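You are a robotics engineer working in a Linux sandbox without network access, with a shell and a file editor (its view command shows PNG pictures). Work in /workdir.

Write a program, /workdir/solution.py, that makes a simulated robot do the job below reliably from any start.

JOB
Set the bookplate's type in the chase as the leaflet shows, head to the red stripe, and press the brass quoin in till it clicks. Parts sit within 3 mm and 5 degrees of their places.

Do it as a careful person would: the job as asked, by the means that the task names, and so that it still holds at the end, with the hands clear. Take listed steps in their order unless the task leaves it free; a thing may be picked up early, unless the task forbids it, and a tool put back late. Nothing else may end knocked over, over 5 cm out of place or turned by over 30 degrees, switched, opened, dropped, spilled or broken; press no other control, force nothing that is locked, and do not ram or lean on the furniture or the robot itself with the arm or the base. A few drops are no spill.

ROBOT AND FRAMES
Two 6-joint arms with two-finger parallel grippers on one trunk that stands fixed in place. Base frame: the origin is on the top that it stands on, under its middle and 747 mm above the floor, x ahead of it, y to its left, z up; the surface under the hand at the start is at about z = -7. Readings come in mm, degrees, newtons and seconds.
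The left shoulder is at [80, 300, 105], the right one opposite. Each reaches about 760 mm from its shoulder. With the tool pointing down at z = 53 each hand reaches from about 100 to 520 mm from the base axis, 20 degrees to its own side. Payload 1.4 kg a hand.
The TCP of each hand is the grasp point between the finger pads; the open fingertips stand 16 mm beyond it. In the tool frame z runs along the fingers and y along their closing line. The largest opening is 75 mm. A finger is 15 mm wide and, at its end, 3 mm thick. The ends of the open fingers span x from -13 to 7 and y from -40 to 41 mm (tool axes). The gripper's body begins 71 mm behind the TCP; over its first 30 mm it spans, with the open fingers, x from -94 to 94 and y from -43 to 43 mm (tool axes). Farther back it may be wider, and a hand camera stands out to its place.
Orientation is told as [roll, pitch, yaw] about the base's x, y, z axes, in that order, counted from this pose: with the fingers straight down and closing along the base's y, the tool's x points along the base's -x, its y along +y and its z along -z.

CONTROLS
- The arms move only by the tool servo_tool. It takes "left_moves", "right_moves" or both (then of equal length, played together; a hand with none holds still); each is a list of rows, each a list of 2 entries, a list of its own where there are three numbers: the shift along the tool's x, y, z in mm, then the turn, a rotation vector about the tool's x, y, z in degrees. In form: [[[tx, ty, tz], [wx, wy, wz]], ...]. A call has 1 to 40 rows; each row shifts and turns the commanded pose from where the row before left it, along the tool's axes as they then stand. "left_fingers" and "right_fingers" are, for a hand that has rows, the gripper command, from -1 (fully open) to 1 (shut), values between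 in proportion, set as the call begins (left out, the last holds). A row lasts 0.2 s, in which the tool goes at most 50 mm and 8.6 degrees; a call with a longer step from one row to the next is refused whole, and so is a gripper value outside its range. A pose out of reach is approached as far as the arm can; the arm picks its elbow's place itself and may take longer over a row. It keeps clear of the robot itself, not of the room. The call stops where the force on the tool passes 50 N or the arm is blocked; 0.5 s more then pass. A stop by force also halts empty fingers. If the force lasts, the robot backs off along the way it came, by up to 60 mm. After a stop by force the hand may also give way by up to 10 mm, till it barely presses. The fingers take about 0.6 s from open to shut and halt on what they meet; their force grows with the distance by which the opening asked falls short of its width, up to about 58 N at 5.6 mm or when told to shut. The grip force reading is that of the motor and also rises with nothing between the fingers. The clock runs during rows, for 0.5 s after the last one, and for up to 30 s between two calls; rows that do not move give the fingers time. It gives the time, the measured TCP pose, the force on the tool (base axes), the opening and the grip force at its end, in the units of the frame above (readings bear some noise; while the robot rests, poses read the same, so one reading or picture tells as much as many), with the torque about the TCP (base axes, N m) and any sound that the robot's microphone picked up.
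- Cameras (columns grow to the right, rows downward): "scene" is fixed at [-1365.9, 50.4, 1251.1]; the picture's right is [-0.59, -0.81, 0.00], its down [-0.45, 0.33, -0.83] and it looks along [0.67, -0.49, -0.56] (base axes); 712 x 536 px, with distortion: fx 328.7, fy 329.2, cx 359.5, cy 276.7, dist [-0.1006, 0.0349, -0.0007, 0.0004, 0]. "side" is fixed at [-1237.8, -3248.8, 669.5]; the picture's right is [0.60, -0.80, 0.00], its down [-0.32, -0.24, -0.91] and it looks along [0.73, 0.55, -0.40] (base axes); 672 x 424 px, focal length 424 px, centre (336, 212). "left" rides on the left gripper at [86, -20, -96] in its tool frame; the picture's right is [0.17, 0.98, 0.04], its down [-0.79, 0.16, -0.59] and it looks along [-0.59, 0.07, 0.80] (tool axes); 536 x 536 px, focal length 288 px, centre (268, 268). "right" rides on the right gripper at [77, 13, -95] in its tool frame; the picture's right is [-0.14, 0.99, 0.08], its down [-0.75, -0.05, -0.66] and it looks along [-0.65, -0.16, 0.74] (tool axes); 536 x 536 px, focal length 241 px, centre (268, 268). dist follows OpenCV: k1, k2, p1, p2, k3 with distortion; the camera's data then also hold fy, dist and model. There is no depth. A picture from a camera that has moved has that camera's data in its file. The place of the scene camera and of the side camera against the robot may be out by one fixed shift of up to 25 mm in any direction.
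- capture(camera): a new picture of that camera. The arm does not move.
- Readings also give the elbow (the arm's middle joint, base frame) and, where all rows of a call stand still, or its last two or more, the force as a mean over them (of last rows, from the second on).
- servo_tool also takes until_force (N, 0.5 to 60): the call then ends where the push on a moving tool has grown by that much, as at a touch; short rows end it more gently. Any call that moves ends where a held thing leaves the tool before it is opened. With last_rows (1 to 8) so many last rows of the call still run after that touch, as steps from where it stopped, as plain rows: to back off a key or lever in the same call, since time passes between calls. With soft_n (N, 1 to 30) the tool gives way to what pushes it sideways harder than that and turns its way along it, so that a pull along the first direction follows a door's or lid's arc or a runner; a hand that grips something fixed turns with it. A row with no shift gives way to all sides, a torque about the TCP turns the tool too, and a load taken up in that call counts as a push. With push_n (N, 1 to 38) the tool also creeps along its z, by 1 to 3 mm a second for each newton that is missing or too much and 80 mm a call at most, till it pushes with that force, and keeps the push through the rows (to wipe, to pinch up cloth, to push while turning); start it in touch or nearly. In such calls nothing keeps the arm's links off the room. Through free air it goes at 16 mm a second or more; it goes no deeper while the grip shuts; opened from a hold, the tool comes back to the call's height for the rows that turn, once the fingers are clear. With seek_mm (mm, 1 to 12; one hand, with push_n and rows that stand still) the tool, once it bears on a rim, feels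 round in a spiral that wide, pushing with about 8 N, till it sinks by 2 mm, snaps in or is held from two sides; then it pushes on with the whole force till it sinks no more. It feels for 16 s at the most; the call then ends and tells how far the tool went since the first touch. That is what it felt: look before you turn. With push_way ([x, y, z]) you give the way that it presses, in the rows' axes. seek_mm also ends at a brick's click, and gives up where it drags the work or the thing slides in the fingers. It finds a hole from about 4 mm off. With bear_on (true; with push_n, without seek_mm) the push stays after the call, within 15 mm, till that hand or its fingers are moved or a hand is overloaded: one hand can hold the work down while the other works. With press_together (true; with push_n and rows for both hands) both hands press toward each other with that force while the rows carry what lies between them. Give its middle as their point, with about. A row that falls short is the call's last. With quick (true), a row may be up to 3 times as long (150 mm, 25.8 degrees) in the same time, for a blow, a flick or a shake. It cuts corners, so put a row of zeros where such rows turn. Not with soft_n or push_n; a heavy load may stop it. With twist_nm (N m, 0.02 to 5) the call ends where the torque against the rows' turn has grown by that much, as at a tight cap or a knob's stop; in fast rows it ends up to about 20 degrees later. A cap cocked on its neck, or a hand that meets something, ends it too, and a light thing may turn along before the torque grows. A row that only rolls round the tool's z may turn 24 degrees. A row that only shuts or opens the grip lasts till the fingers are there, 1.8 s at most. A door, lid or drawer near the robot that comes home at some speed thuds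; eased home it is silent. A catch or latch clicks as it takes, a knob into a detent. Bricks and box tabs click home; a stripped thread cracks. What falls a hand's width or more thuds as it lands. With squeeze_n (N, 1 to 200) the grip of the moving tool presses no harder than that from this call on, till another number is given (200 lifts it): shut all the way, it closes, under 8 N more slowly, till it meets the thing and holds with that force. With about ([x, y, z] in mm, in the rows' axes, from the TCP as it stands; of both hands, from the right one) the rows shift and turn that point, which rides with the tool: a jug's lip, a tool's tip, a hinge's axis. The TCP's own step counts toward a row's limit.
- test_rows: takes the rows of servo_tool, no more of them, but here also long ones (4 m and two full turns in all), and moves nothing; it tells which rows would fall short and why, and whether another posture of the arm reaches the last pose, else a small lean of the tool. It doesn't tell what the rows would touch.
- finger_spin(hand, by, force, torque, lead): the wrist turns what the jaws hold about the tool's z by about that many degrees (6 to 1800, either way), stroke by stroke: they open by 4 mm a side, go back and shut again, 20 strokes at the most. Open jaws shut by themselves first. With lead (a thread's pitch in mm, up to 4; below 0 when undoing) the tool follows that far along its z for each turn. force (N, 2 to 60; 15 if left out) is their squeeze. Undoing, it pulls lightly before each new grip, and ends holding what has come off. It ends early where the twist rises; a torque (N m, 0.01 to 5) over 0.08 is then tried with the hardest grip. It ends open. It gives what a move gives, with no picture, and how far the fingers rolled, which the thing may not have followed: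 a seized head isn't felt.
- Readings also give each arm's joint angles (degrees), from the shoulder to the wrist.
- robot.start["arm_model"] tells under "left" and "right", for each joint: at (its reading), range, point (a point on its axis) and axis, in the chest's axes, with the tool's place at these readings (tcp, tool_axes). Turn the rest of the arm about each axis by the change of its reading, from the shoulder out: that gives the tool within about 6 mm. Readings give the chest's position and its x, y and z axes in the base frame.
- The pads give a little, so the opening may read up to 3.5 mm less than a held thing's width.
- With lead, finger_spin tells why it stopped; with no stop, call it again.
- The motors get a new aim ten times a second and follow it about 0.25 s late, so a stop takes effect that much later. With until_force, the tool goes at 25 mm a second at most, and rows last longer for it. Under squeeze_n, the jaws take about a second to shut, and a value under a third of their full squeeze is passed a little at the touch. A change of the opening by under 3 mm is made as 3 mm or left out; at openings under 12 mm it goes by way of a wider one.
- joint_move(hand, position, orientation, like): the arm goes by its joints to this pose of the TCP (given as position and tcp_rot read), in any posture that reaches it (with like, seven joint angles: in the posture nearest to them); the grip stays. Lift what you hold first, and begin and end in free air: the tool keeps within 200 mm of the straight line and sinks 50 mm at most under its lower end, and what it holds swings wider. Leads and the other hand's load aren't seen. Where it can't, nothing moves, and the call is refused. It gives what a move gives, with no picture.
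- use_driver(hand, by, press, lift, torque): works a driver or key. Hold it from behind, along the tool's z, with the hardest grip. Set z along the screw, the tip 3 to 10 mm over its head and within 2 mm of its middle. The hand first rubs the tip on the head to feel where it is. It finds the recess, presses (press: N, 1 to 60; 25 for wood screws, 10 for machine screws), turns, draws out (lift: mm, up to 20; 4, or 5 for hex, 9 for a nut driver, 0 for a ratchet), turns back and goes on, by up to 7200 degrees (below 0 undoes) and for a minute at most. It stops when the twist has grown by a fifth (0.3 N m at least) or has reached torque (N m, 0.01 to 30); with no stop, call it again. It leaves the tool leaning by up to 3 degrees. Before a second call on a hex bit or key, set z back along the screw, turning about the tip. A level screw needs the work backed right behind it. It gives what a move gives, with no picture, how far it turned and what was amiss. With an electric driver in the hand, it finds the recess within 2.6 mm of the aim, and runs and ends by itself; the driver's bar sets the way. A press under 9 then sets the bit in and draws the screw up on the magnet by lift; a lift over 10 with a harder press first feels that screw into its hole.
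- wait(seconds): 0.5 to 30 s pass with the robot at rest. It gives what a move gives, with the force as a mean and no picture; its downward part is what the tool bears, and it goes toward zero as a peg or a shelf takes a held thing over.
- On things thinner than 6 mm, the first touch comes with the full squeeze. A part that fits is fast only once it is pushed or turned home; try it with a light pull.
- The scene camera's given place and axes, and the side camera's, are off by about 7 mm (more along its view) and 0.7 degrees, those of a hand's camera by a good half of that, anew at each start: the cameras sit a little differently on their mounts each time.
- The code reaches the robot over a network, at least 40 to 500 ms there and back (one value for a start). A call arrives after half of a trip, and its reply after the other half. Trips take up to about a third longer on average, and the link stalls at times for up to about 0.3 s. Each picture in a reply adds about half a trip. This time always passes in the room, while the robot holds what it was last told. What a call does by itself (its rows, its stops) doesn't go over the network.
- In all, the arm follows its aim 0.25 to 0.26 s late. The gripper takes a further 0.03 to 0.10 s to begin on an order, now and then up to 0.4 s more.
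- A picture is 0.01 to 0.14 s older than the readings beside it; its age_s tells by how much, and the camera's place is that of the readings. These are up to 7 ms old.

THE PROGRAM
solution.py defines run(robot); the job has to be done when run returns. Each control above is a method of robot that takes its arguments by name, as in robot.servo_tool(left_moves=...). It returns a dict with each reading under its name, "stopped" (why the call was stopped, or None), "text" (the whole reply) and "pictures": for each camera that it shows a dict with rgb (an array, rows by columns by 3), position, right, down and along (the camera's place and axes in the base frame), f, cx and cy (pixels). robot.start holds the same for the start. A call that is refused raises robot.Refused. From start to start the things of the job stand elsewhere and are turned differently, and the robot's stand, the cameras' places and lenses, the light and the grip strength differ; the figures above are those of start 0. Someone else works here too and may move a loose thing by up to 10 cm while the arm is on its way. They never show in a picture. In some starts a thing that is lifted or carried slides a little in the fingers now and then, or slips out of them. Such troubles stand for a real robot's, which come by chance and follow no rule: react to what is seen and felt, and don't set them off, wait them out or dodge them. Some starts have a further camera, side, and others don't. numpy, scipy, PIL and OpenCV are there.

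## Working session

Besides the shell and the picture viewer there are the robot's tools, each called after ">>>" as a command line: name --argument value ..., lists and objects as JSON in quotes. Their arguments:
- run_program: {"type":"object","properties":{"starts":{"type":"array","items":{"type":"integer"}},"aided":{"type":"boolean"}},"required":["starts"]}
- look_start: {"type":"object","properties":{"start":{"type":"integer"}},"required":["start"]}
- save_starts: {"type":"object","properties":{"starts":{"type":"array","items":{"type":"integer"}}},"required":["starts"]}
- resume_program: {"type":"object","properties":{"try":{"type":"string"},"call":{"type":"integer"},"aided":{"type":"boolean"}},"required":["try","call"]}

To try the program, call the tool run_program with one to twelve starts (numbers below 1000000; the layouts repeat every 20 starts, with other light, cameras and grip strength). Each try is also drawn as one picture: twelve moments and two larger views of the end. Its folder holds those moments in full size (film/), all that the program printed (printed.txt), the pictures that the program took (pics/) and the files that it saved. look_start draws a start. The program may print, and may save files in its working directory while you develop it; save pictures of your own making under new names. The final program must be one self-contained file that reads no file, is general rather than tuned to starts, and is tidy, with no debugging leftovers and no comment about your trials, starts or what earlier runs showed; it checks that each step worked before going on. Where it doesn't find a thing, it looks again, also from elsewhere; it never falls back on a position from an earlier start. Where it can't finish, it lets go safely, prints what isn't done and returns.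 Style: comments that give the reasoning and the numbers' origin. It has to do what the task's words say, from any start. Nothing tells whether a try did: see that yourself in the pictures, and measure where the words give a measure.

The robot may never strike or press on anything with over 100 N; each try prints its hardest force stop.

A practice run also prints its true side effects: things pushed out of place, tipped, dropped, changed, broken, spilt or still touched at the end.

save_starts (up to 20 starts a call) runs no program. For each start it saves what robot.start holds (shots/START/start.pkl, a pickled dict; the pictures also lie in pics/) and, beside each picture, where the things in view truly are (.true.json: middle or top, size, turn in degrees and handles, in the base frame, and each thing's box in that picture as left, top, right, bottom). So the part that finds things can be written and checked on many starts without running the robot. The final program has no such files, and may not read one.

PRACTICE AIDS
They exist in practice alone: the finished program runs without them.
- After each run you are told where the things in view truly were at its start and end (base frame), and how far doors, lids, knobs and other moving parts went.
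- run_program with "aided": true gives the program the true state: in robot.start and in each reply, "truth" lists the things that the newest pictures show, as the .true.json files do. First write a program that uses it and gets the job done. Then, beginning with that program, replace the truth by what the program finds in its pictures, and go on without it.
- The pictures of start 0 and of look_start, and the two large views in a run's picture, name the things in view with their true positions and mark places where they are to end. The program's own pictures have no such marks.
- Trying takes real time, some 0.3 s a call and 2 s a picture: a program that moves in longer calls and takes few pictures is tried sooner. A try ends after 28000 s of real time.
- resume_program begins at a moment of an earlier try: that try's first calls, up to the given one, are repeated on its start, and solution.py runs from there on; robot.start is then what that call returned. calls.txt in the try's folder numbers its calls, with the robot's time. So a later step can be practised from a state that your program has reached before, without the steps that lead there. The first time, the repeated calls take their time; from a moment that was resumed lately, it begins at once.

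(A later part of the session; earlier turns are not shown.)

```bash
cd /workdir && ls -la dev dev/src && wc -l dev/src/* && cat dev/src/10_geometry.py dev/src/20_view.py
```

```text
dev:
total 326524
drwxr-xr-x 3 agent agent      4096 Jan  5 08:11 .
drwxr-xr-x 7 agent agent      4096 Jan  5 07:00 ..
-rw-r--r-- 1 agent agent      3690 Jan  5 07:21 base0.py
-rw-r--r-- 1 agent agent      2710 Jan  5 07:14 cal0.py
-rw-r--r-- 1 agent agent      2158 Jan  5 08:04 chase0.py
-rw-r--r-- 1 agent agent      1963 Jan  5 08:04 chases.pkl
-rw-r--r-- 1 agent agent      2682 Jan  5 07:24 close0.py
-rw-r--r-- 1 agent agent  55424766 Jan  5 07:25 close4.pkl
-rw-r--r-- 1 agent agent  40740238 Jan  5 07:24 close9.pkl
-rw-r--r-- 1 agent agent       851 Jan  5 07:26 fing0.py
-rw-r--r-- 1 agent agent      1313 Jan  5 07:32 fing1.py
-rw-r--r-- 1 agent agent      3324 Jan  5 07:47 fing2.py
-rw-r--r-- 1 agent agent      1071 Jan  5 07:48 fing3.py
-rw-r--r-- 1 agent agent      4288 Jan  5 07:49 fing4.py
-rw-r--r-- 1 agent agent  12800625 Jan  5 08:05 glyphs.pkl
-rw-r--r-- 1 agent agent      2270 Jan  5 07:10 grid0.py
-rw-r--r-- 1 agent agent      2792 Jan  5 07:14 grid1.py
-rw-r--r-- 1 agent agent      1511 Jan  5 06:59 lay.py
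-rw-r--r-- 1 agent agent      5391 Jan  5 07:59 lib.py
-rw-r--r-- 1 agent agent       790 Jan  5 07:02 mont.py
-rw-r--r-- 1 agent agent      1370 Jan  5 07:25 mos0.py
-rw-r--r-- 1 agent agent      1813 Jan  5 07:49 mounts.pkl
-rw-r--r-- 1 agent agent         0 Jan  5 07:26 out.txt
-rw-r--r-- 1 agent agent      2798 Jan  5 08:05 parts0.py
-rw-r--r-- 1 agent agent      4136 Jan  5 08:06 parts1.py
drwxr-xr-x 2 agent agent      4096 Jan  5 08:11 src
-rw-r--r-- 1 agent agent 225232616 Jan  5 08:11 surv.pkl
-rw-r--r-- 1 agent agent      1982 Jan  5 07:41 surv.py
-rw-r--r-- 1 agent agent       678 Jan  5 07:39 t1.py
-rw-r--r-- 1 agent agent      1259 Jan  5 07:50 t2.py
-rw-r--r-- 1 agent agent      1051 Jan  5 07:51 t3.py
-rw-r--r-- 1 agent agent      1365 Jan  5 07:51 t4.py
-rw-r--r-- 1 agent agent      1233 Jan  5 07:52 t5.py
-rw-r--r-- 1 agent agent       542 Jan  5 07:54 t6.py
-rw-r--r-- 1 agent agent       512 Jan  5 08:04 t7.py
-rw-r--r-- 1 agent agent      1453 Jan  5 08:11 t8.py
-rw-r--r-- 1 agent agent      1025 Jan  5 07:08 t_kin.py

dev/src:
total 76
drwxr-xr-x 2 agent agent 4096 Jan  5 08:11 .
drwxr-xr-x 3 agent agent 4096 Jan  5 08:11 ..
-rw-r--r-- 1 agent agent 5819 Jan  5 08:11 10_geometry.py
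-rw-r--r-- 1 agent agent 9991 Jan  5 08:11 20_view.py
-rw-r--r-- 1 agent agent 7563 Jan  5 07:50 30_edges.py
-rw-r--r-- 1 agent agent 7548 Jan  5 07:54 40_hand.py
-rw-r--r-- 1 agent agent 8908 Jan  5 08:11 50_arm.py
-rw-r--r-- 1 agent agent 9259 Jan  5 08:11 60_parts.py
-rw-r--r-- 1 agent agent 7850 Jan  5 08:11 70_find.py
  155 dev/src/10_geometry.py
  190 dev/src/20_view.py
  146 dev/src/30_edges.py
  145 dev/src/40_hand.py
  186 dev/src/50_arm.py
  154 dev/src/60_parts.py
  144 dev/src/70_find.py
 1120 total
import copy
import functools
import itertools

import cv2
import numpy as np
from scipy import fft, ndimage
from scipy.optimize import least_squares
from scipy.spatial.transform import Rotation


class Trouble(Exception):
    """A step did not work. Whoever catches this looks again and tries anew."""


# ======================================================================================
# Poses: 4 x 4 matrices, mm and degrees. "World" is the base frame with z = 0 on the mat.
# ======================================================================================

def turn(axis, degrees):
    """Turn about x (0), y (1) or z (2); an array of angles gives an array of poses."""
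    angle = np.radians(degrees)
    pose = np.zeros(np.shape(angle) + (4, 4))
    i, j = (axis + 1) % 3, (axis + 2) % 3
    pose[..., 3, 3] = pose[..., axis, axis] = 1
    pose[..., i, i] = pose[..., j, j] = np.cos(angle)
    pose[..., j, i] = np.sin(angle)
    pose[..., i, j] = -pose[..., j, i]
    return pose


def shift(x=0.0, y=0.0, z=0.0):
    pose = np.eye(4)
    pose[:3, 3] = x, y, z
    return pose


def flat(x, y, z, yaw):
    return shift(x, y, z) @ turn(2, yaw)


def from_vector(vector):
    """Pose from a shift (3 numbers) and a rotation vector (3 numbers)."""
    pose = shift(*vector[:3])
    pose[:3, :3] = cv2.Rodrigues(np.radians(np.asarray(vector[3:6], float)))[0]
    return pose


def to_vector(pose):
    return np.r_[pose[:3, 3], Rotation.from_matrix(pose[:3, :3]).as_rotvec(degrees=True)]


inv = np.linalg.inv


def norm(vectors):
    return np.linalg.norm(vectors, axis=-1)


def carry(pose, points):
    """Points given in the pose's own axes, expressed in its parent's."""
    return np.asarray(points, float) @ pose[:3, :3].T + pose[:3, 3]


def yaw_of(pose):
    return np.degrees(np.arctan2(pose[1, 0], pose[0, 0]))


def wrap(value, period=360.0):
    return (value + period / 2) % period - period / 2


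def apart(a, b):
    """Distance and angle between two poses."""
    step = to_vector(inv(a) @ b)
    return norm(step[:3]), norm(step[3:])


def between(a, b, mm, degrees):
    """Poses along the straight way from a to b (without a), in steps no longer than given."""
    step = to_vector(inv(a) @ b)
    count = int(max(1, np.ceil(norm(step[:3]) / mm), np.ceil(norm(step[3:]) / degrees)))
    return [a @ from_vector(step * (i + 1) / count) for i in range(count)]


# ======================================================================================
# Kinematics. The lengths are those of robot.start["arm_model"] with the upper arm
# upright, the forearm level and the tool down. Both arms use the same signs here.
# ======================================================================================

SIDE = {"left": 1, "right": -1}
TOOL_DOWN = np.diag([-1.0, 1.0, -1.0, 1.0])
SHOULDER_OUT, UPPER_ARM, FOREARM, WRIST_LINK = 20.0, 264.0, (245.0, 0.0, 60.0), 74.0
WRIST_TO_TCP = (-44.0, 0.0, -166.3)
# The ranges of arm_model, less a degree; the first joint never needs to face backward.
JOINT_RANGE = np.array([[-135, 135], [-87, 117], [15, 174], [-87, 87], [-87, 87], [-117, 117]], float)


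def foot_of(side):
    return np.array([60.0, 300.0 * SIDE[side], 105.0])


def link_poses(side, joints):
    """Frames at shoulder, elbow, both wrist joints and TCP, for one or many postures."""
    q = np.moveaxis(np.asarray(joints, float), -1, 0)
    shoulder = shift(*foot_of(side)) @ turn(2, q[0]) @ shift(SHOULDER_OUT) @ turn(1, q[1])
    elbow = shoulder @ shift(z=UPPER_ARM) @ turn(1, q[2] - 90)
    pitch = elbow @ shift(*FOREARM) @ turn(1, q[3] - 90)
    wrist = pitch @ shift(z=-WRIST_LINK) @ turn(0, q[4])
    return shoulder, elbow, pitch, wrist, wrist @ turn(2, q[5]) @ shift(*WRIST_TO_TCP) @ TOOL_DOWN


def forward(side, joints):
    return link_poses(side, joints)[-1]


def inverse(side, pose):
    """The elbow-up posture for one or many TCP poses. Where the arm is too short it comes
    out stretched straight, which is beyond the elbow's range."""
    hand = pose @ TOOL_DOWN
    wrist = (hand @ inv(shift(*WRIST_TO_TCP)))[..., :3, 3] - foot_of(side)
    swing = np.arctan2(wrist[..., 1], wrist[..., 0])
    rest = turn(2, -np.degrees(swing)) @ hand
    lean = np.arctan2(rest[..., 0, 2], rest[..., 2, 2])
    tilt = np.arcsin(np.clip(-rest[..., 1, 2], -1, 1))
    spin = np.arctan2(rest[..., 1, 0], rest[..., 1, 1])
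    out = norm(wrist[..., :2]) - SHOULDER_OUT + WRIST_LINK * np.sin(lean)
    up = wrist[..., 2] + WRIST_LINK * np.cos(lean)
    fore = norm(FOREARM)
    span = np.clip(np.hypot(out, up), 20, UPPER_ARM + fore - 0.01)
    shoulder = np.arctan2(out, up) - np.arccos((UPPER_ARM**2 + span**2 - fore**2) / (2 * UPPER_ARM * span))
    elbow = np.arccos((span**2 - UPPER_ARM**2 - fore**2) / (2 * UPPER_ARM * fore)) + np.arctan2(FOREARM[2], FOREARM[0])
    return np.degrees(np.stack([swing, shoulder, elbow, lean - shoulder - elbow + np.pi, tilt, spin], -1))


def joint_room(joints):
    """Degrees left to the nearest joint limit; below zero out of reach."""
    return np.minimum(joints - JOINT_RANGE[:, 0], JOINT_RANGE[:, 1] - joints).min(-1)


def gravity_torque(side, joints):
    """Weight's torque (N m) on joints 2 to 5. The masses are rough: the calibration
    fits a factor to each torque."""
    frames = link_poses(side, joints)
    at = [frame[..., :3, 3] for frame in frames[:4]]
    hand = at[3] - 70 * frames[3][..., :3, 2]
    lumps = [(1.3, (at[0] + at[1]) / 2), (1.0, (at[1] + at[2]) / 2), (0.9, at[3]), (0.8, hand)]
    torques = []
    for joint in range(4):
        axis = frames[joint][..., :3, 1 if joint < 3 else 0]
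        lever = sum(mass * (centre - at[joint]) for mass, centre in lumps[joint:])
        torques.append((lever[..., 0] * axis[..., 1] - lever[..., 1] * axis[..., 0]) * 0.00981)
    return np.stack(torques, -1)


# ======================================================================================
# Pictures, and the cutting mat's grid as a measuring target
# ======================================================================================

# The grey mat is ruled in 13 by 19 cells over 680 by 960 mm (measured against the arms' travel).
GRID_PITCH = np.array([680 / 13, 960 / 19])
GRID_HEIGHT = 0.6  # things stand this much lower than the ruling seems to lie


class View:
    """One picture. `pose` is the camera's (x right, y down, z along) in the world."""

    def __init__(self, picture):
        self.rgb = np.ascontiguousarray(picture["rgb"], np.uint8)
        self.focal = float(picture["f"])
        self.centre = np.array([picture["cx"], picture["cy"]], float) - 0.5  # counted in pixel middles
        self.size = np.array(self.rgb.shape[1::-1])
        u, _, v = np.linalg.svd(np.c_[picture["right"], picture["down"], picture["along"]])
        self.told_pose = shift(*picture["position"])
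        self.told_pose[:3, :3] = u @ v
        self.pose = self.told_pose
        self.open_sight = np.ones(self.rgb.shape[:2], np.uint8)  # 0 where the own hand hides the room
        self.tint = np.zeros(2)  # the hue in which this camera shows the grey mat
        self.pieces, self.piece_hues = line_pieces(self.rgb)
        self.on_grid = False

    @property
    def eye(self):
        return self.pose[:3, 3]

    def project(self, points):
        local = (np.asarray(points, float) - self.eye) @ self.pose[:3, :3]
        return local[..., :2] / np.maximum(local[..., 2:], 1.0) * self.focal + self.centre

    def rays(self, pixels):
        """Directions in the camera's own axes."""
        slope = (np.asarray(pixels, float) - self.centre) / self.focal
        return np.concatenate([slope, np.ones(slope.shape[:-1] + (1,))], -1)

    def on_plane(self, pixels, height):
        rays = self.rays(pixels) @ self.pose[:3, :3].T
        return self.eye + rays * ((height - self.eye[2]) / np.minimum(rays[..., 2:], -1e-3))

    def shows(self, points, border=3):
        """Which points lie inside the picture and are not behind the own hand."""
        pixels = self.project(points)
        inside = ((pixels > border) & (pixels < self.size - 1 - border)).all(-1)
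        index = np.clip(np.round(pixels), 0, self.size - 1).astype(int)
        return inside & (self.open_sight[index[..., 1], index[..., 0]] > 0)


def sample(image, pixels):
    """Image values at an array (rows, columns, 2) of pixel positions."""
    where = np.clip(pixels, -1e4, 1e4).astype(np.float32)
    return cv2.remap(image, where, None, cv2.INTER_LINEAR, borderMode=cv2.BORDER_REPLICATE)


def hue(rgb):
    """Red against green and green against blue, as logarithms: these hardly change with the light."""
    levels = np.log(np.float32(rgb) + 12)
    return levels[..., :2] - levels[..., 1:]


def ridge_points(rgb):
    """Pixels on thin light lines with the same ground to either side: mask, exact places, normals."""
    grey = cv2.GaussianBlur(np.log(rgb.mean(2, dtype=np.float32) + 20), (0, 0), 1.1)
    first, second = np.float32([[-0.5, 0, 0.5]]), np.float32([[1, -2, 1]])
    gx, gy, xx, yy = (cv2.filter2D(grey, -1, k) for k in (first, first.T, second, second.T))
    xy = cv2.filter2D(gx, -1, first.T)
    a, b = (cv2.GaussianBlur(v, (0, 0), 1.0) for v in (yy - xx, -2 * xy))
    angle = 0.5 * np.arctan2(b, a)
    nx, ny = np.cos(angle), np.sin(angle)
    bend = -(xx * nx * nx + 2 * xy * nx * ny + yy * ny * ny)
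    to_crest = (gx * nx + gy * ny) / np.maximum(bend, 1e-6)
    pixels, normal = np.dstack(np.indices(grey.shape)[::-1]), np.dstack([nx, ny])
    one, other = sample(grey, pixels - 3.5 * normal), sample(grey, pixels + 3.5 * normal)
    rise = grey - np.maximum(one, other)
    # The thresholds lie just over the grain; the lines are 3 to 20 % lighter than the mat.
    mask = ((bend > 0.003) & (abs(to_crest) < 0.7) & (rise > 0.012)
            & (abs(one - other) < 0.03 + 0.5 * rise) & (np.hypot(a, b) > 0.0015))
    mask[:4] = mask[-4:] = mask[:, :4] = mask[:, -4:] = False
    return mask, pixels + to_crest[..., None] * normal, angle


def line_pieces(rgb):
    """Straight pieces of thin light lines, as (count, 2 ends, 2) pixels, and their hues."""
    mask, places, angle = ridge_points(rgb)
    runs = []
    for direction in np.arange(8) * np.pi / 8:
        alike = mask & (np.cos(2 * (angle - direction)) > 0.72)
        _, labels, stats, _ = cv2.connectedComponentsWithStats(alike.astype(np.uint8))
        for label in 1 + np.nonzero(stats[1:, 4] >= 12)[0]:
            x, y, w, h = stats[label, :4]
            rows, columns = np.nonzero(labels[y:y + h, x:x + w] == label)
            runs.append((rows + y, columns + x))
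    used = np.zeros(mask.shape, bool)
    pieces, colours = [], []
    for run in sorted(runs, key=lambda r: -len(r[0])):
        if used[run].mean() > 0.3:
            continue
        middle = places[run].mean(0)
        spread, axes = np.linalg.eigh(np.cov((places[run] - middle).T))
        half = np.sqrt(3 * spread[1]) * axes[:, 1]
        if spread[0] < 0.35**2 and norm(half) > 5.5:
            used[run] = True
            pieces.append([middle - half, middle + half])
            colours.append(rgb[run].mean(0))
    return np.reshape(pieces, (-1, 2, 2)), hue(np.reshape(colours, (-1, 3)))


def steep_pieces(view, pose):
    """Rays to the ends of the grey line pieces that the camera looks down on, and their lengths.
    (The green mat next door has a ruling of its own, and wood has a grain.)"""
    rays = view.rays(view.pieces)
    steep = ((rays @ pose[2, :3]) / norm(rays)).max(1, initial=-1) < -0.35
    steep &= norm((view.piece_hues - view.tint) / [0.12, 0.25]) < 1
    steep &= view.open_sight[tuple(np.round(view.pieces.mean(1)).astype(int).T[::-1])] > 0
    return rays[steep], norm(view.pieces[steep, 0] - view.pieces[steep, 1])


def search_grid(view, guess):
    """A first camera pose in the grid's axes, from a guess that may be 8 degrees and a
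    fifth of the height out. It holds but for quarter turns and whole cells; of those it
    takes the nearest to the guess."""
    rays, length = steep_pieces(view, guess)
    if len(rays) < 8:
        return None
    planes = np.cross(rays[:, 0], rays[:, 1])
    planes /= norm(planes)[:, None]
    # With the right tilt all lines run along two directions that are square to each other.
    best = (0.0, guess)
    for a, b in itertools.product(np.arange(-8.0, 8.1), repeat=2):
        tilted = from_vector([0, 0, 0, a, b, 0]) @ guess
        heading = np.degrees(np.arctan2(planes @ tilted[1, :3], planes @ tilted[0, :3]))
        votes = np.exp(-(wrap(heading[:, None] - heading, 90) / 1.2) ** 2) @ length
        if votes.max() > best[0]:
            best = (votes.max(), turn(2, -wrap(heading[votes.argmax()], 90)) @ tilted)
    normals = planes @ best[1][:3, :3].T
    family, each = (abs(normals[:, 1]) > abs(normals[:, 0])).astype(int), np.arange(len(rays))
    fair = abs(normals[each, 1 - family]) < 0.04

    def askew(vector):
        return ((normals @ from_vector(np.r_[0, 0, 0, vector])[:3, :3].T)[each, 1 - family] * length)[fair]

    fix = least_squares(lambda v: np.r_[askew(v), 0.1 * v], np.zeros(3), loss="cauchy", f_scale=0.3).x
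    pose = from_vector(np.r_[0, 0, 0, fix]) @ best[1]
    # At the right height the lines repeat with the pitch; their phase gives the position.
    world = rays @ pose[:3, :3].T
    slope = (world[each, :, family] / -world[..., 2]).mean(1)
    heights = guess[2, 3] * np.arange(0.8, 1.2, 0.002)
    waves = np.array([(length * fair * (family == k)) @ np.exp(2j * np.pi * np.outer(slope, heights) / GRID_PITCH[k])
                      for k in (0, 1)])
    peak = abs(waves).sum(0).argmax()
    phase = -np.angle(waves[:, peak]) / (2 * np.pi) * GRID_PITCH
    pose[:3, 3] = *(guess[:2, 3] + wrap(phase - guess[:2, 3], GRID_PITCH)), heights[peak]
    return pose


def refine_on_grid(view, start, trust):
    """Camera pose in the grid's axes from a start within a few mm, and the length of the
    lines that bear it out (pixels, in the poorer direction). `trust` is the start's
    spread (mm, degrees); it decides where the lines leave something open."""
    rays, length = steep_pieces(view, start)
    if len(rays) < 6:
        return start, 0.0
    each, pose = np.arange(len(rays)), start
    stiffness = 1 / np.repeat(trust, 3) ** 2
    for scale in (6.0, 3.0, 1.5, 0.8, 0.4, 0.3, 0.3):  # pixels; narrowing sheds the strays
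        world = rays @ pose[:3, :3].T
        ends = pose[:2, 3] + world[..., :2] * (pose[2, 3] / -world[..., 2:])
        family = abs(ends[:, 0] - ends[:, 1]).argmin(1)
        line = np.round(ends[each, :, family].mean(1) / GRID_PITCH[family]) * GRID_PITCH[family]
        # Each line spans a plane with the eye; a piece's ends should lie in it.
        plane = np.zeros((len(rays), 3))
        plane[each, family], plane[:, 2] = pose[2, 3], line - pose[family, 3]
        pixels = (view.focal / norm(plane @ pose[:3, :2]))[:, None]
        miss = (world * plane[:, None]).sum(2) * pixels
        by_shift = np.zeros(world.shape)
        by_shift[each, :, family], by_shift[..., 2] = -world[..., 2], world[each, :, family]
        slopes = np.concatenate([by_shift, np.radians(np.cross(world, plane[:, None]))], 2) * pixels[..., None]
        # A piece of 30 pixels is placed to about 0.2 pixels.
        weight = length / 30 / (1 + (miss**2).max(1) / scale**2) ** 2 / max(0.2, scale / 3) ** 2
        moved = np.r_[pose[:3, 3] - start[:3, 3], to_vector(pose @ inv(start))[3:]]
        step = np.linalg.solve(np.einsum("n,nki,nkj->ij", weight, slopes, slopes) + np.diag(stiffness),
                               -np.einsum("n,nki,nk->i", weight, slopes, miss) - stiffness * moved)
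        pose = shift(*pose[:3, 3]) @ from_vector(step) @ shift(*-pose[:3, 3]) @ pose
    good = abs(miss).max(1) < 0.7
    return pose, min(length[good & (family == k)].sum() for k in (0, 1))
```

```bash
cd /workdir && cat dev/src/30_edges.py dev/src/40_hand.py
```

```text
# ======================================================================================
# Wire models and how they are fitted to a picture's edges
# ======================================================================================

class Shape:
    """Edges cut into short pieces, with the solid boxes that can hide them.

    A row of `pieces` holds five vectors: middle, half length, the normals of the two faces
    that meet there (seen if one of them is), and the way to the darker side (zero: unknown).
    """

    def __init__(self):
        self.pieces = np.zeros((0, 5, 3))
        self.boxes = np.zeros((0, 2, 3))

    def line(self, a, b, faces=((0, 0, 1), (0, 0, 1)), dark=(0, 0, 0), step=4.0):
        a, b = np.array(a, float), np.array(b, float)
        count = max(1, round(norm(b - a) / step))
        rows = np.zeros((count, 5, 3))
        rows[:, 0] = a + np.outer((np.arange(count) + 0.5) / count, b - a)
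        rows[:, 1:] = (b - a) / count / 2, *faces, dark
        self.pieces = np.concatenate([self.pieces, rows])
        return self

    def solid(self, low, high):
        self.boxes = np.concatenate([self.boxes, [[low, high]]])
        return self

    def box(self, low, high, step=4.0):
        ends, unit = np.array([low, high], float), np.eye(3)
        for along, (m, n) in itertools.product(range(3), itertools.product((0, 1), repeat=2)):
            i, j = (along + 1) % 3, (along + 2) % 3
            edge = ends.copy()
            edge[:, i], edge[:, j] = ends[m, i], ends[n, j]
            self.line(*edge, faces=(unit[i] * (2 * m - 1), unit[j] * (2 * n - 1)), step=step)
        return self.solid(low, high)

    def scaled(self, factor):
        other = Shape()
        other.pieces, other.boxes = self.pieces.copy(), self.boxes * factor
        other.pieces[:, :2] *= factor
        return other


def hidden_by(boxes, pose, points, eye):
    """Which points the boxes (in `pose`) hide from the eye. The boxes are shrunk by 0.2 mm
    so that they do not hide their own edges."""
    back = inv(pose)
    start = carry(back, points)[:, None]
    way = carry(back, eye) - start + 1e-9
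    one, other = (boxes[:, 0] + 0.2 - start) / way, (boxes[:, 1] - 0.2 - start) / way
    enters, leaves = np.minimum(one, other).max(2), np.maximum(one, other).min(2)
    return ((enters < leaves) & (leaves > 0) & (enters < 1)).any(1)


def visible_pieces(view, shape, pose, others=()):
    """The shape's pieces that this view shows; `others` are (shape, pose) that may hide them."""
    sight = carry(inv(pose), view.eye) - shape.pieces[:, 0]
    facing = np.einsum("nfk,nk->nf", shape.pieces[:, 2:4], sight) / norm(sight)[:, None]
    pieces = shape.pieces[facing.max(1) > 0.08]
    points = carry(pose, pieces[:, 0])
    seen = view.shows(points)
    for solid, place in ((shape, pose), *others):
        seen &= ~hidden_by(solid.boxes, place, points, view.eye)
    return pieces[seen]


def edge_candidates(view, pieces, pose, reach):
    """Across each piece, the four clearest edges within `reach` pixels.
    Gives the pieces' pixels, their normals, the edges' offsets and their clearness (0 to 1)."""
    middle = view.project(carry(pose, pieces[:, 0]))
    half = view.project(carry(pose, pieces[:, 0] + pieces[:, 1])) - middle
    normal = half[:, ::-1] * [1, -1] / np.maximum(norm(half), 1e-6)[:, None]
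    across, along = np.arange(-reach - 2, reach + 2.1, 0.5), np.linspace(-0.8, 0.8, 5)
    spots = (middle[:, None, None] + along[:, None, None] * half[:, None, None]
             + across[:, None] * normal[:, None, None])
    profile = sample(view.rgb, spots.reshape(len(pieces), -1, 2)).reshape(len(pieces), 5, -1, 3).mean(1)
    slope = 2 * ndimage.gaussian_filter1d(profile, 1.3, axis=1, order=1, mode="nearest")
    steepness = norm(slope) / np.sqrt(3)
    darker = np.sign(((view.project(carry(pose, pieces[:, 0] + pieces[:, 4])) - middle) * normal).sum(1))
    contrast = steepness / (profile.mean(2) + 25)
    # A slope of 1.5 % a pixel stands clear of the grain. Sharpening leaves weaker false
    # edges two pixels beside a strong one; the second factor takes those down.
    clear = contrast**2 / (contrast**2 + 0.015**2)
    clear *= (steepness / (ndimage.maximum_filter1d(steepness, 11, axis=1) + 1e-6)) ** 2
    clear *= slope.sum(2) * darker[:, None] <= 0
    before, here, after = steepness[:, :-2], steepness[:, 1:-1], steepness[:, 2:]
    clear = clear[:, 1:-1] * ((here > before) & (here >= after))
    offset = across[1:-1] + 0.25 * np.clip((after - before) / np.maximum(2 * here - before - after, 1e-6), -1, 1)
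    best = np.argsort(-clear, axis=1)[:, :4]
    return middle, normal, np.take_along_axis(offset, best, 1), np.take_along_axis(clear, best, 1)


class Fit:
    """A fitted pose and size factor, the share of the edge pieces that found an edge, and their number."""

    def __init__(self, pose, size, score, count):
        self.pose, self.size, self.score, self.count = pose, size, score, count


def fit_edges(views, shape, guess, spread, reach=4.0, others=()):
    """Fit a shape's pose to the edges in one or more views.

    `spread` tells how far the guess may be out: shifts and turns in the shape's own axes,
    then the size (0.01 is 1 %). Each piece is drawn to all edges near it, the more the
    nearer, within a window that narrows; so a wrong edge beside the right one does no harm.
    """
    spread = np.maximum(np.asarray(spread, float), 1e-5)
    state, score, count = np.zeros(7), 0.0, 0

    def posed(vector):
        return guess @ from_vector(vector) @ np.diag([1 + vector[6]] * 3 + [1])

    for window in (reach, min(reach, 2.0)):
        pose, found = posed(state), []
        for view in views:
            pieces = visible_pieces(view, shape, pose, others)
            if len(pieces):
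                middle, normal, offset, clear = edge_candidates(view, pieces, pose, window)
                slopes = [((view.project(carry(posed(state + 1e-3 * unit), pieces[:, 0])) - middle) * normal).sum(1)
                          for unit in np.eye(7)]
                found.append((np.transpose(slopes) * 1e3, offset, clear))
        if not found:
            return Fit(guess, 1.0, 0.0, 0)
        slopes, offset, clear = (np.concatenate(column) for column in zip(*found))
        step = np.zeros(7)
        for width in np.geomspace(0.6 * window, 0.45, 12):
            pull = clear * np.exp(-0.5 * ((offset - (slopes @ step)[:, None]) / width) ** 2)
            pull /= (pull.sum(1, keepdims=True) + 0.25) * width**2  # 0.25: the odds that the edge is not there
            step = np.linalg.solve((slopes.T * pull.sum(1)) @ slopes + np.diag(spread**-2.0),
                                   slopes.T @ (pull * offset).sum(1) - state / spread**2)
        state = state + step
        hits = (clear * np.exp(-0.5 * ((offset - (slopes @ step)[:, None]) / 0.7) ** 2)).max(1)
        score, count = hits.mean(), len(hits)
    return Fit(guess @ from_vector(state), 1 + state[6], score, count)


def edge_field(rgb, blur, knee):
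    """Edges as vectors of twice their normal's angle, so that light-to-dark and dark-to-light
    add up. Their length levels off at 1 beyond a slope of `knee` (share of the brightness a pixel)."""
    levels = cv2.GaussianBlur(np.log(rgb.astype(np.float32) + 20), (0, 0), blur)
    gx, gy = cv2.Sobel(levels, -1, 1, 0) / 8, cv2.Sobel(levels, -1, 0, 1) / 8
    xx, yy, xy = (gx * gx).mean(2), (gy * gy).mean(2), (gx * gy).mean(2)
    return np.dstack([xx - yy, 2 * xy]) / np.sqrt((xx + yy + 1e-9) * (xx + yy + knee**2))[..., None]


# ======================================================================================
# The hand as its own camera sees it
# ======================================================================================

# A finger's outline, triangulated from pictures of the open and the shut hand: tool x,
# distance outward from half the opening, tool z. It runs from the far edge round the tip
# and up the back. The tips lean inward, so they are what touches a part.
TIP = 16.0
FINGER = np.array([[-40, 0.2, -27.7], [-4.7, -1.3, 13.5], [6.8, -1.0, TIP], [7.6, 1.5, TIP],
                   [8.1, 6.2, -11.7], [8.0, 22.5, -50.0], [8.0, 23.4, -59.6]])
FULL_OPENING = 75.0


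def on_finger(points, which, opening):
    return (np.asarray(points, float) + [0, opening / 2, 0]) * [1, which, 1]


def find_mount(views, told_mount):
    """Where the camera truly sits on the hand. Its given place is some mm out, so it is
    shifted till the fingers' outline lies on the edges that stay put through all the views."""
    still_edges = np.median([edge_field(view.rgb, 0.8, 0.08) for view in views], axis=0)
    outline = Shape()
    for which in (-1, 1):
        for a, b in itertools.pairwise(on_finger(FINGER, which, FULL_OPENING)):
            outline.line(a, b, step=1.5)
    camera = copy.copy(views[0])
    camera.pose = told_mount
    for span, blur in ((10.0, 1.5), (1.2, 0.6)):
        points = outline.pieces[:, 0]
        along = camera.project(points + outline.pieces[:, 1]) - camera.project(points)
        twice = 2 * np.arctan2(along[:, 0], -along[:, 1])
        steps = np.linspace(-span, span, 31)
        shifts = np.array(list(itertools.product(steps, steps, 1.8 * steps))) @ told_mount[:3, :3].T
        found = sample(cv2.GaussianBlur(still_edges, (0, 0), blur), camera.project(points - shifts[:, None]))
        agreement = (found * np.c_[np.cos(twice), np.sin(twice)]).sum((1, 2))
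        camera.pose = shift(*shifts[agreement.argmax()]) @ camera.pose
    return camera.pose


def sight_past_hand(view, mount, opening):
    """Mask of the pixels that neither the fingers nor the gripper's body cover."""
    lower = np.r_[FINGER[1:5], [[-26, 0, -12], [-26, 6, -12], [8, 0, -12]]]
    upper = np.r_[FINGER[4:], lower[-3:], [FINGER[0], [8, 2, -60], [-70, 2, -60], [-70, 23, -60]]]
    solids = [on_finger(part, which, opening) for part in (lower, upper) for which in (-1, 1)]
    half = max(50, opening / 2 + 24)
    solids.append(list(itertools.product((9, -90), (-half, half), (-61, -100))))
    solids.append(list(itertools.product((-10, -80), (-35, 35), (-100, -150))))
    mask = np.ones(view.rgb.shape[:2], np.uint8)
    for solid in solids:
        pixels = view.project(carry(view.pose @ inv(mount), solid))
        cv2.fillConvexPoly(mask, cv2.convexHull(np.round(pixels).astype(np.int32)), 0)
    return cv2.erode(mask, np.ones((5, 5), np.uint8))


# ======================================================================================
# What the arms' readings truly mean
# ======================================================================================

class ArmModel:
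    """Turns joint readings into the hand's true pose. It is fitted to all the places at
    which the hand's camera has located itself on the mat."""

    # How far each unknown may be from zero: the foot's place, the zeros of the six joints, the
    # give of joints 2 to 5 (degrees per N m), the play of joints 4 and 5, the fingers' seat.
    SPREAD = np.array([10.0] * 3 + [3] * 6 + [0.3, 0.3, 1, 1] + [0.4] * 2 + [1.5] * 3 + [0.25] * 2)
    # What the fitted model leaves unexplained, in mm and degrees; mostly play in the wrist.
    SCATTER = np.array([1.0, 1.0, 0.6, 0.3, 0.3, 0.2])

    def __init__(self, side):
        self.side = side
        self.values = np.zeros(len(self.SPREAD))
        self.joints, self.poses = [], []

    def pose(self, joints, values=None):
        values = self.values if values is None else values
        torque = gravity_torque(self.side, joints)
        true = np.add(joints, values[3:9])
        true[..., 1:5] += values[9:13] * torque
        true[..., 3:5] += values[13:15] * np.tanh(torque[..., 2:] / 0.2)
        return shift(*values[:3]) @ forward(self.side, true) @ from_vector(np.r_[values[15:], 0])

    def posture(self, pose):
        """Joint readings at which the hand truly has this pose (or these poses)."""
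        aim = pose
        for _ in range(4):
            aim = aim @ inv(self.pose(inverse(self.side, aim))) @ pose
        return inverse(self.side, aim)

    def misses(self, values, joints, poses):
        """Shifts and turns, in the world's axes, from the model's poses to measured ones."""
        own = self.pose(joints, values)
        turns = Rotation.from_matrix(poses[:, :3, :3] @ own[:, :3, :3].transpose(0, 2, 1))
        return np.c_[poses[:, :3, 3] - own[:, :3, 3], turns.as_rotvec(degrees=True)]

    def cost(self, values, misses):
        """Residuals for least squares; the arcsinh keeps a stray view from weighing much."""
        return np.r_[np.arcsinh(misses / self.SCATTER).ravel(), values / self.SPREAD]

    def learn(self, joints, poses, rounds=3):
        self.joints += joints
        self.poses += poses
        joints, poses = np.array(self.joints), np.array(self.poses)
        self.values = least_squares(lambda values: self.cost(values, self.misses(values, joints, poses)),
                                    self.values, x_scale=self.SPREAD, max_nfev=rounds).x


def count_cells(model, views, mount):
    """Each view tells its place on the grid only within a cell. This finds the whole cells that
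    make one arm's views agree with its readings. It gives the grid's pose as this arm has
    it and the views that agree, and leaves their poses in the grid's axes."""
    located = []
    for view in views:
        start = search_grid(view, view.pose)
        if start is not None:
            pose, support = refine_on_grid(view, start, trust=(10, 2))
            if support > GRID_SUPPORT:
                located.append((view, pose, yaw_of(view.pose @ inv(pose))))
    if len(located) < 3:
        raise Trouble("the mat's grid cannot be made out")
    views, cameras, yaws = zip(*located)
    joints, hands = np.array([view.joints for view in views]), np.array(cameras) @ inv(mount)

    def in_cells(unknown):
        grid = turn(2, unknown[2]) @ shift(*unknown[:2])
        misses = model.misses(unknown[3:], joints, grid @ hands)
        return misses[:, :2] @ grid[:2, :2] / GRID_PITCH, misses[:, 2:]

    def cost(unknown, sideways):
        cells, rest = in_cells(unknown)
        # The grid's pose stands in for the foot's x, y and turn, so those are held at zero.
        return np.r_[model.cost(unknown[3:], np.c_[sideways * wrap(cells, 1) * GRID_PITCH, rest]),
                     unknown[[3, 4, 6]] * 10, unknown[:2] / 1e3]

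    # Heights and angles first: they are not ambiguous, and they take out most of the error.
    unknown = least_squares(cost, np.r_[0, 0, np.median(yaws), model.values], args=(0,)).x
    unknown[:2] -= np.angle(np.exp(2j * np.pi * in_cells(unknown)[0]).sum(0)) / (2 * np.pi) * GRID_PITCH
    unknown = least_squares(cost, unknown, args=(1,)).x
    agreeing = []
    for view, camera, cells, rest in zip(views, cameras, *in_cells(unknown)):
        if norm(np.r_[wrap(cells, 1) * GRID_PITCH, rest[0]]) < 6 and norm(rest[1:]) < 2:
            view.pose = shift(*-np.round(cells) * GRID_PITCH) @ camera
            agreeing.append(view)
    return turn(2, unknown[2]) @ shift(*unknown[:2]), agreeing
```

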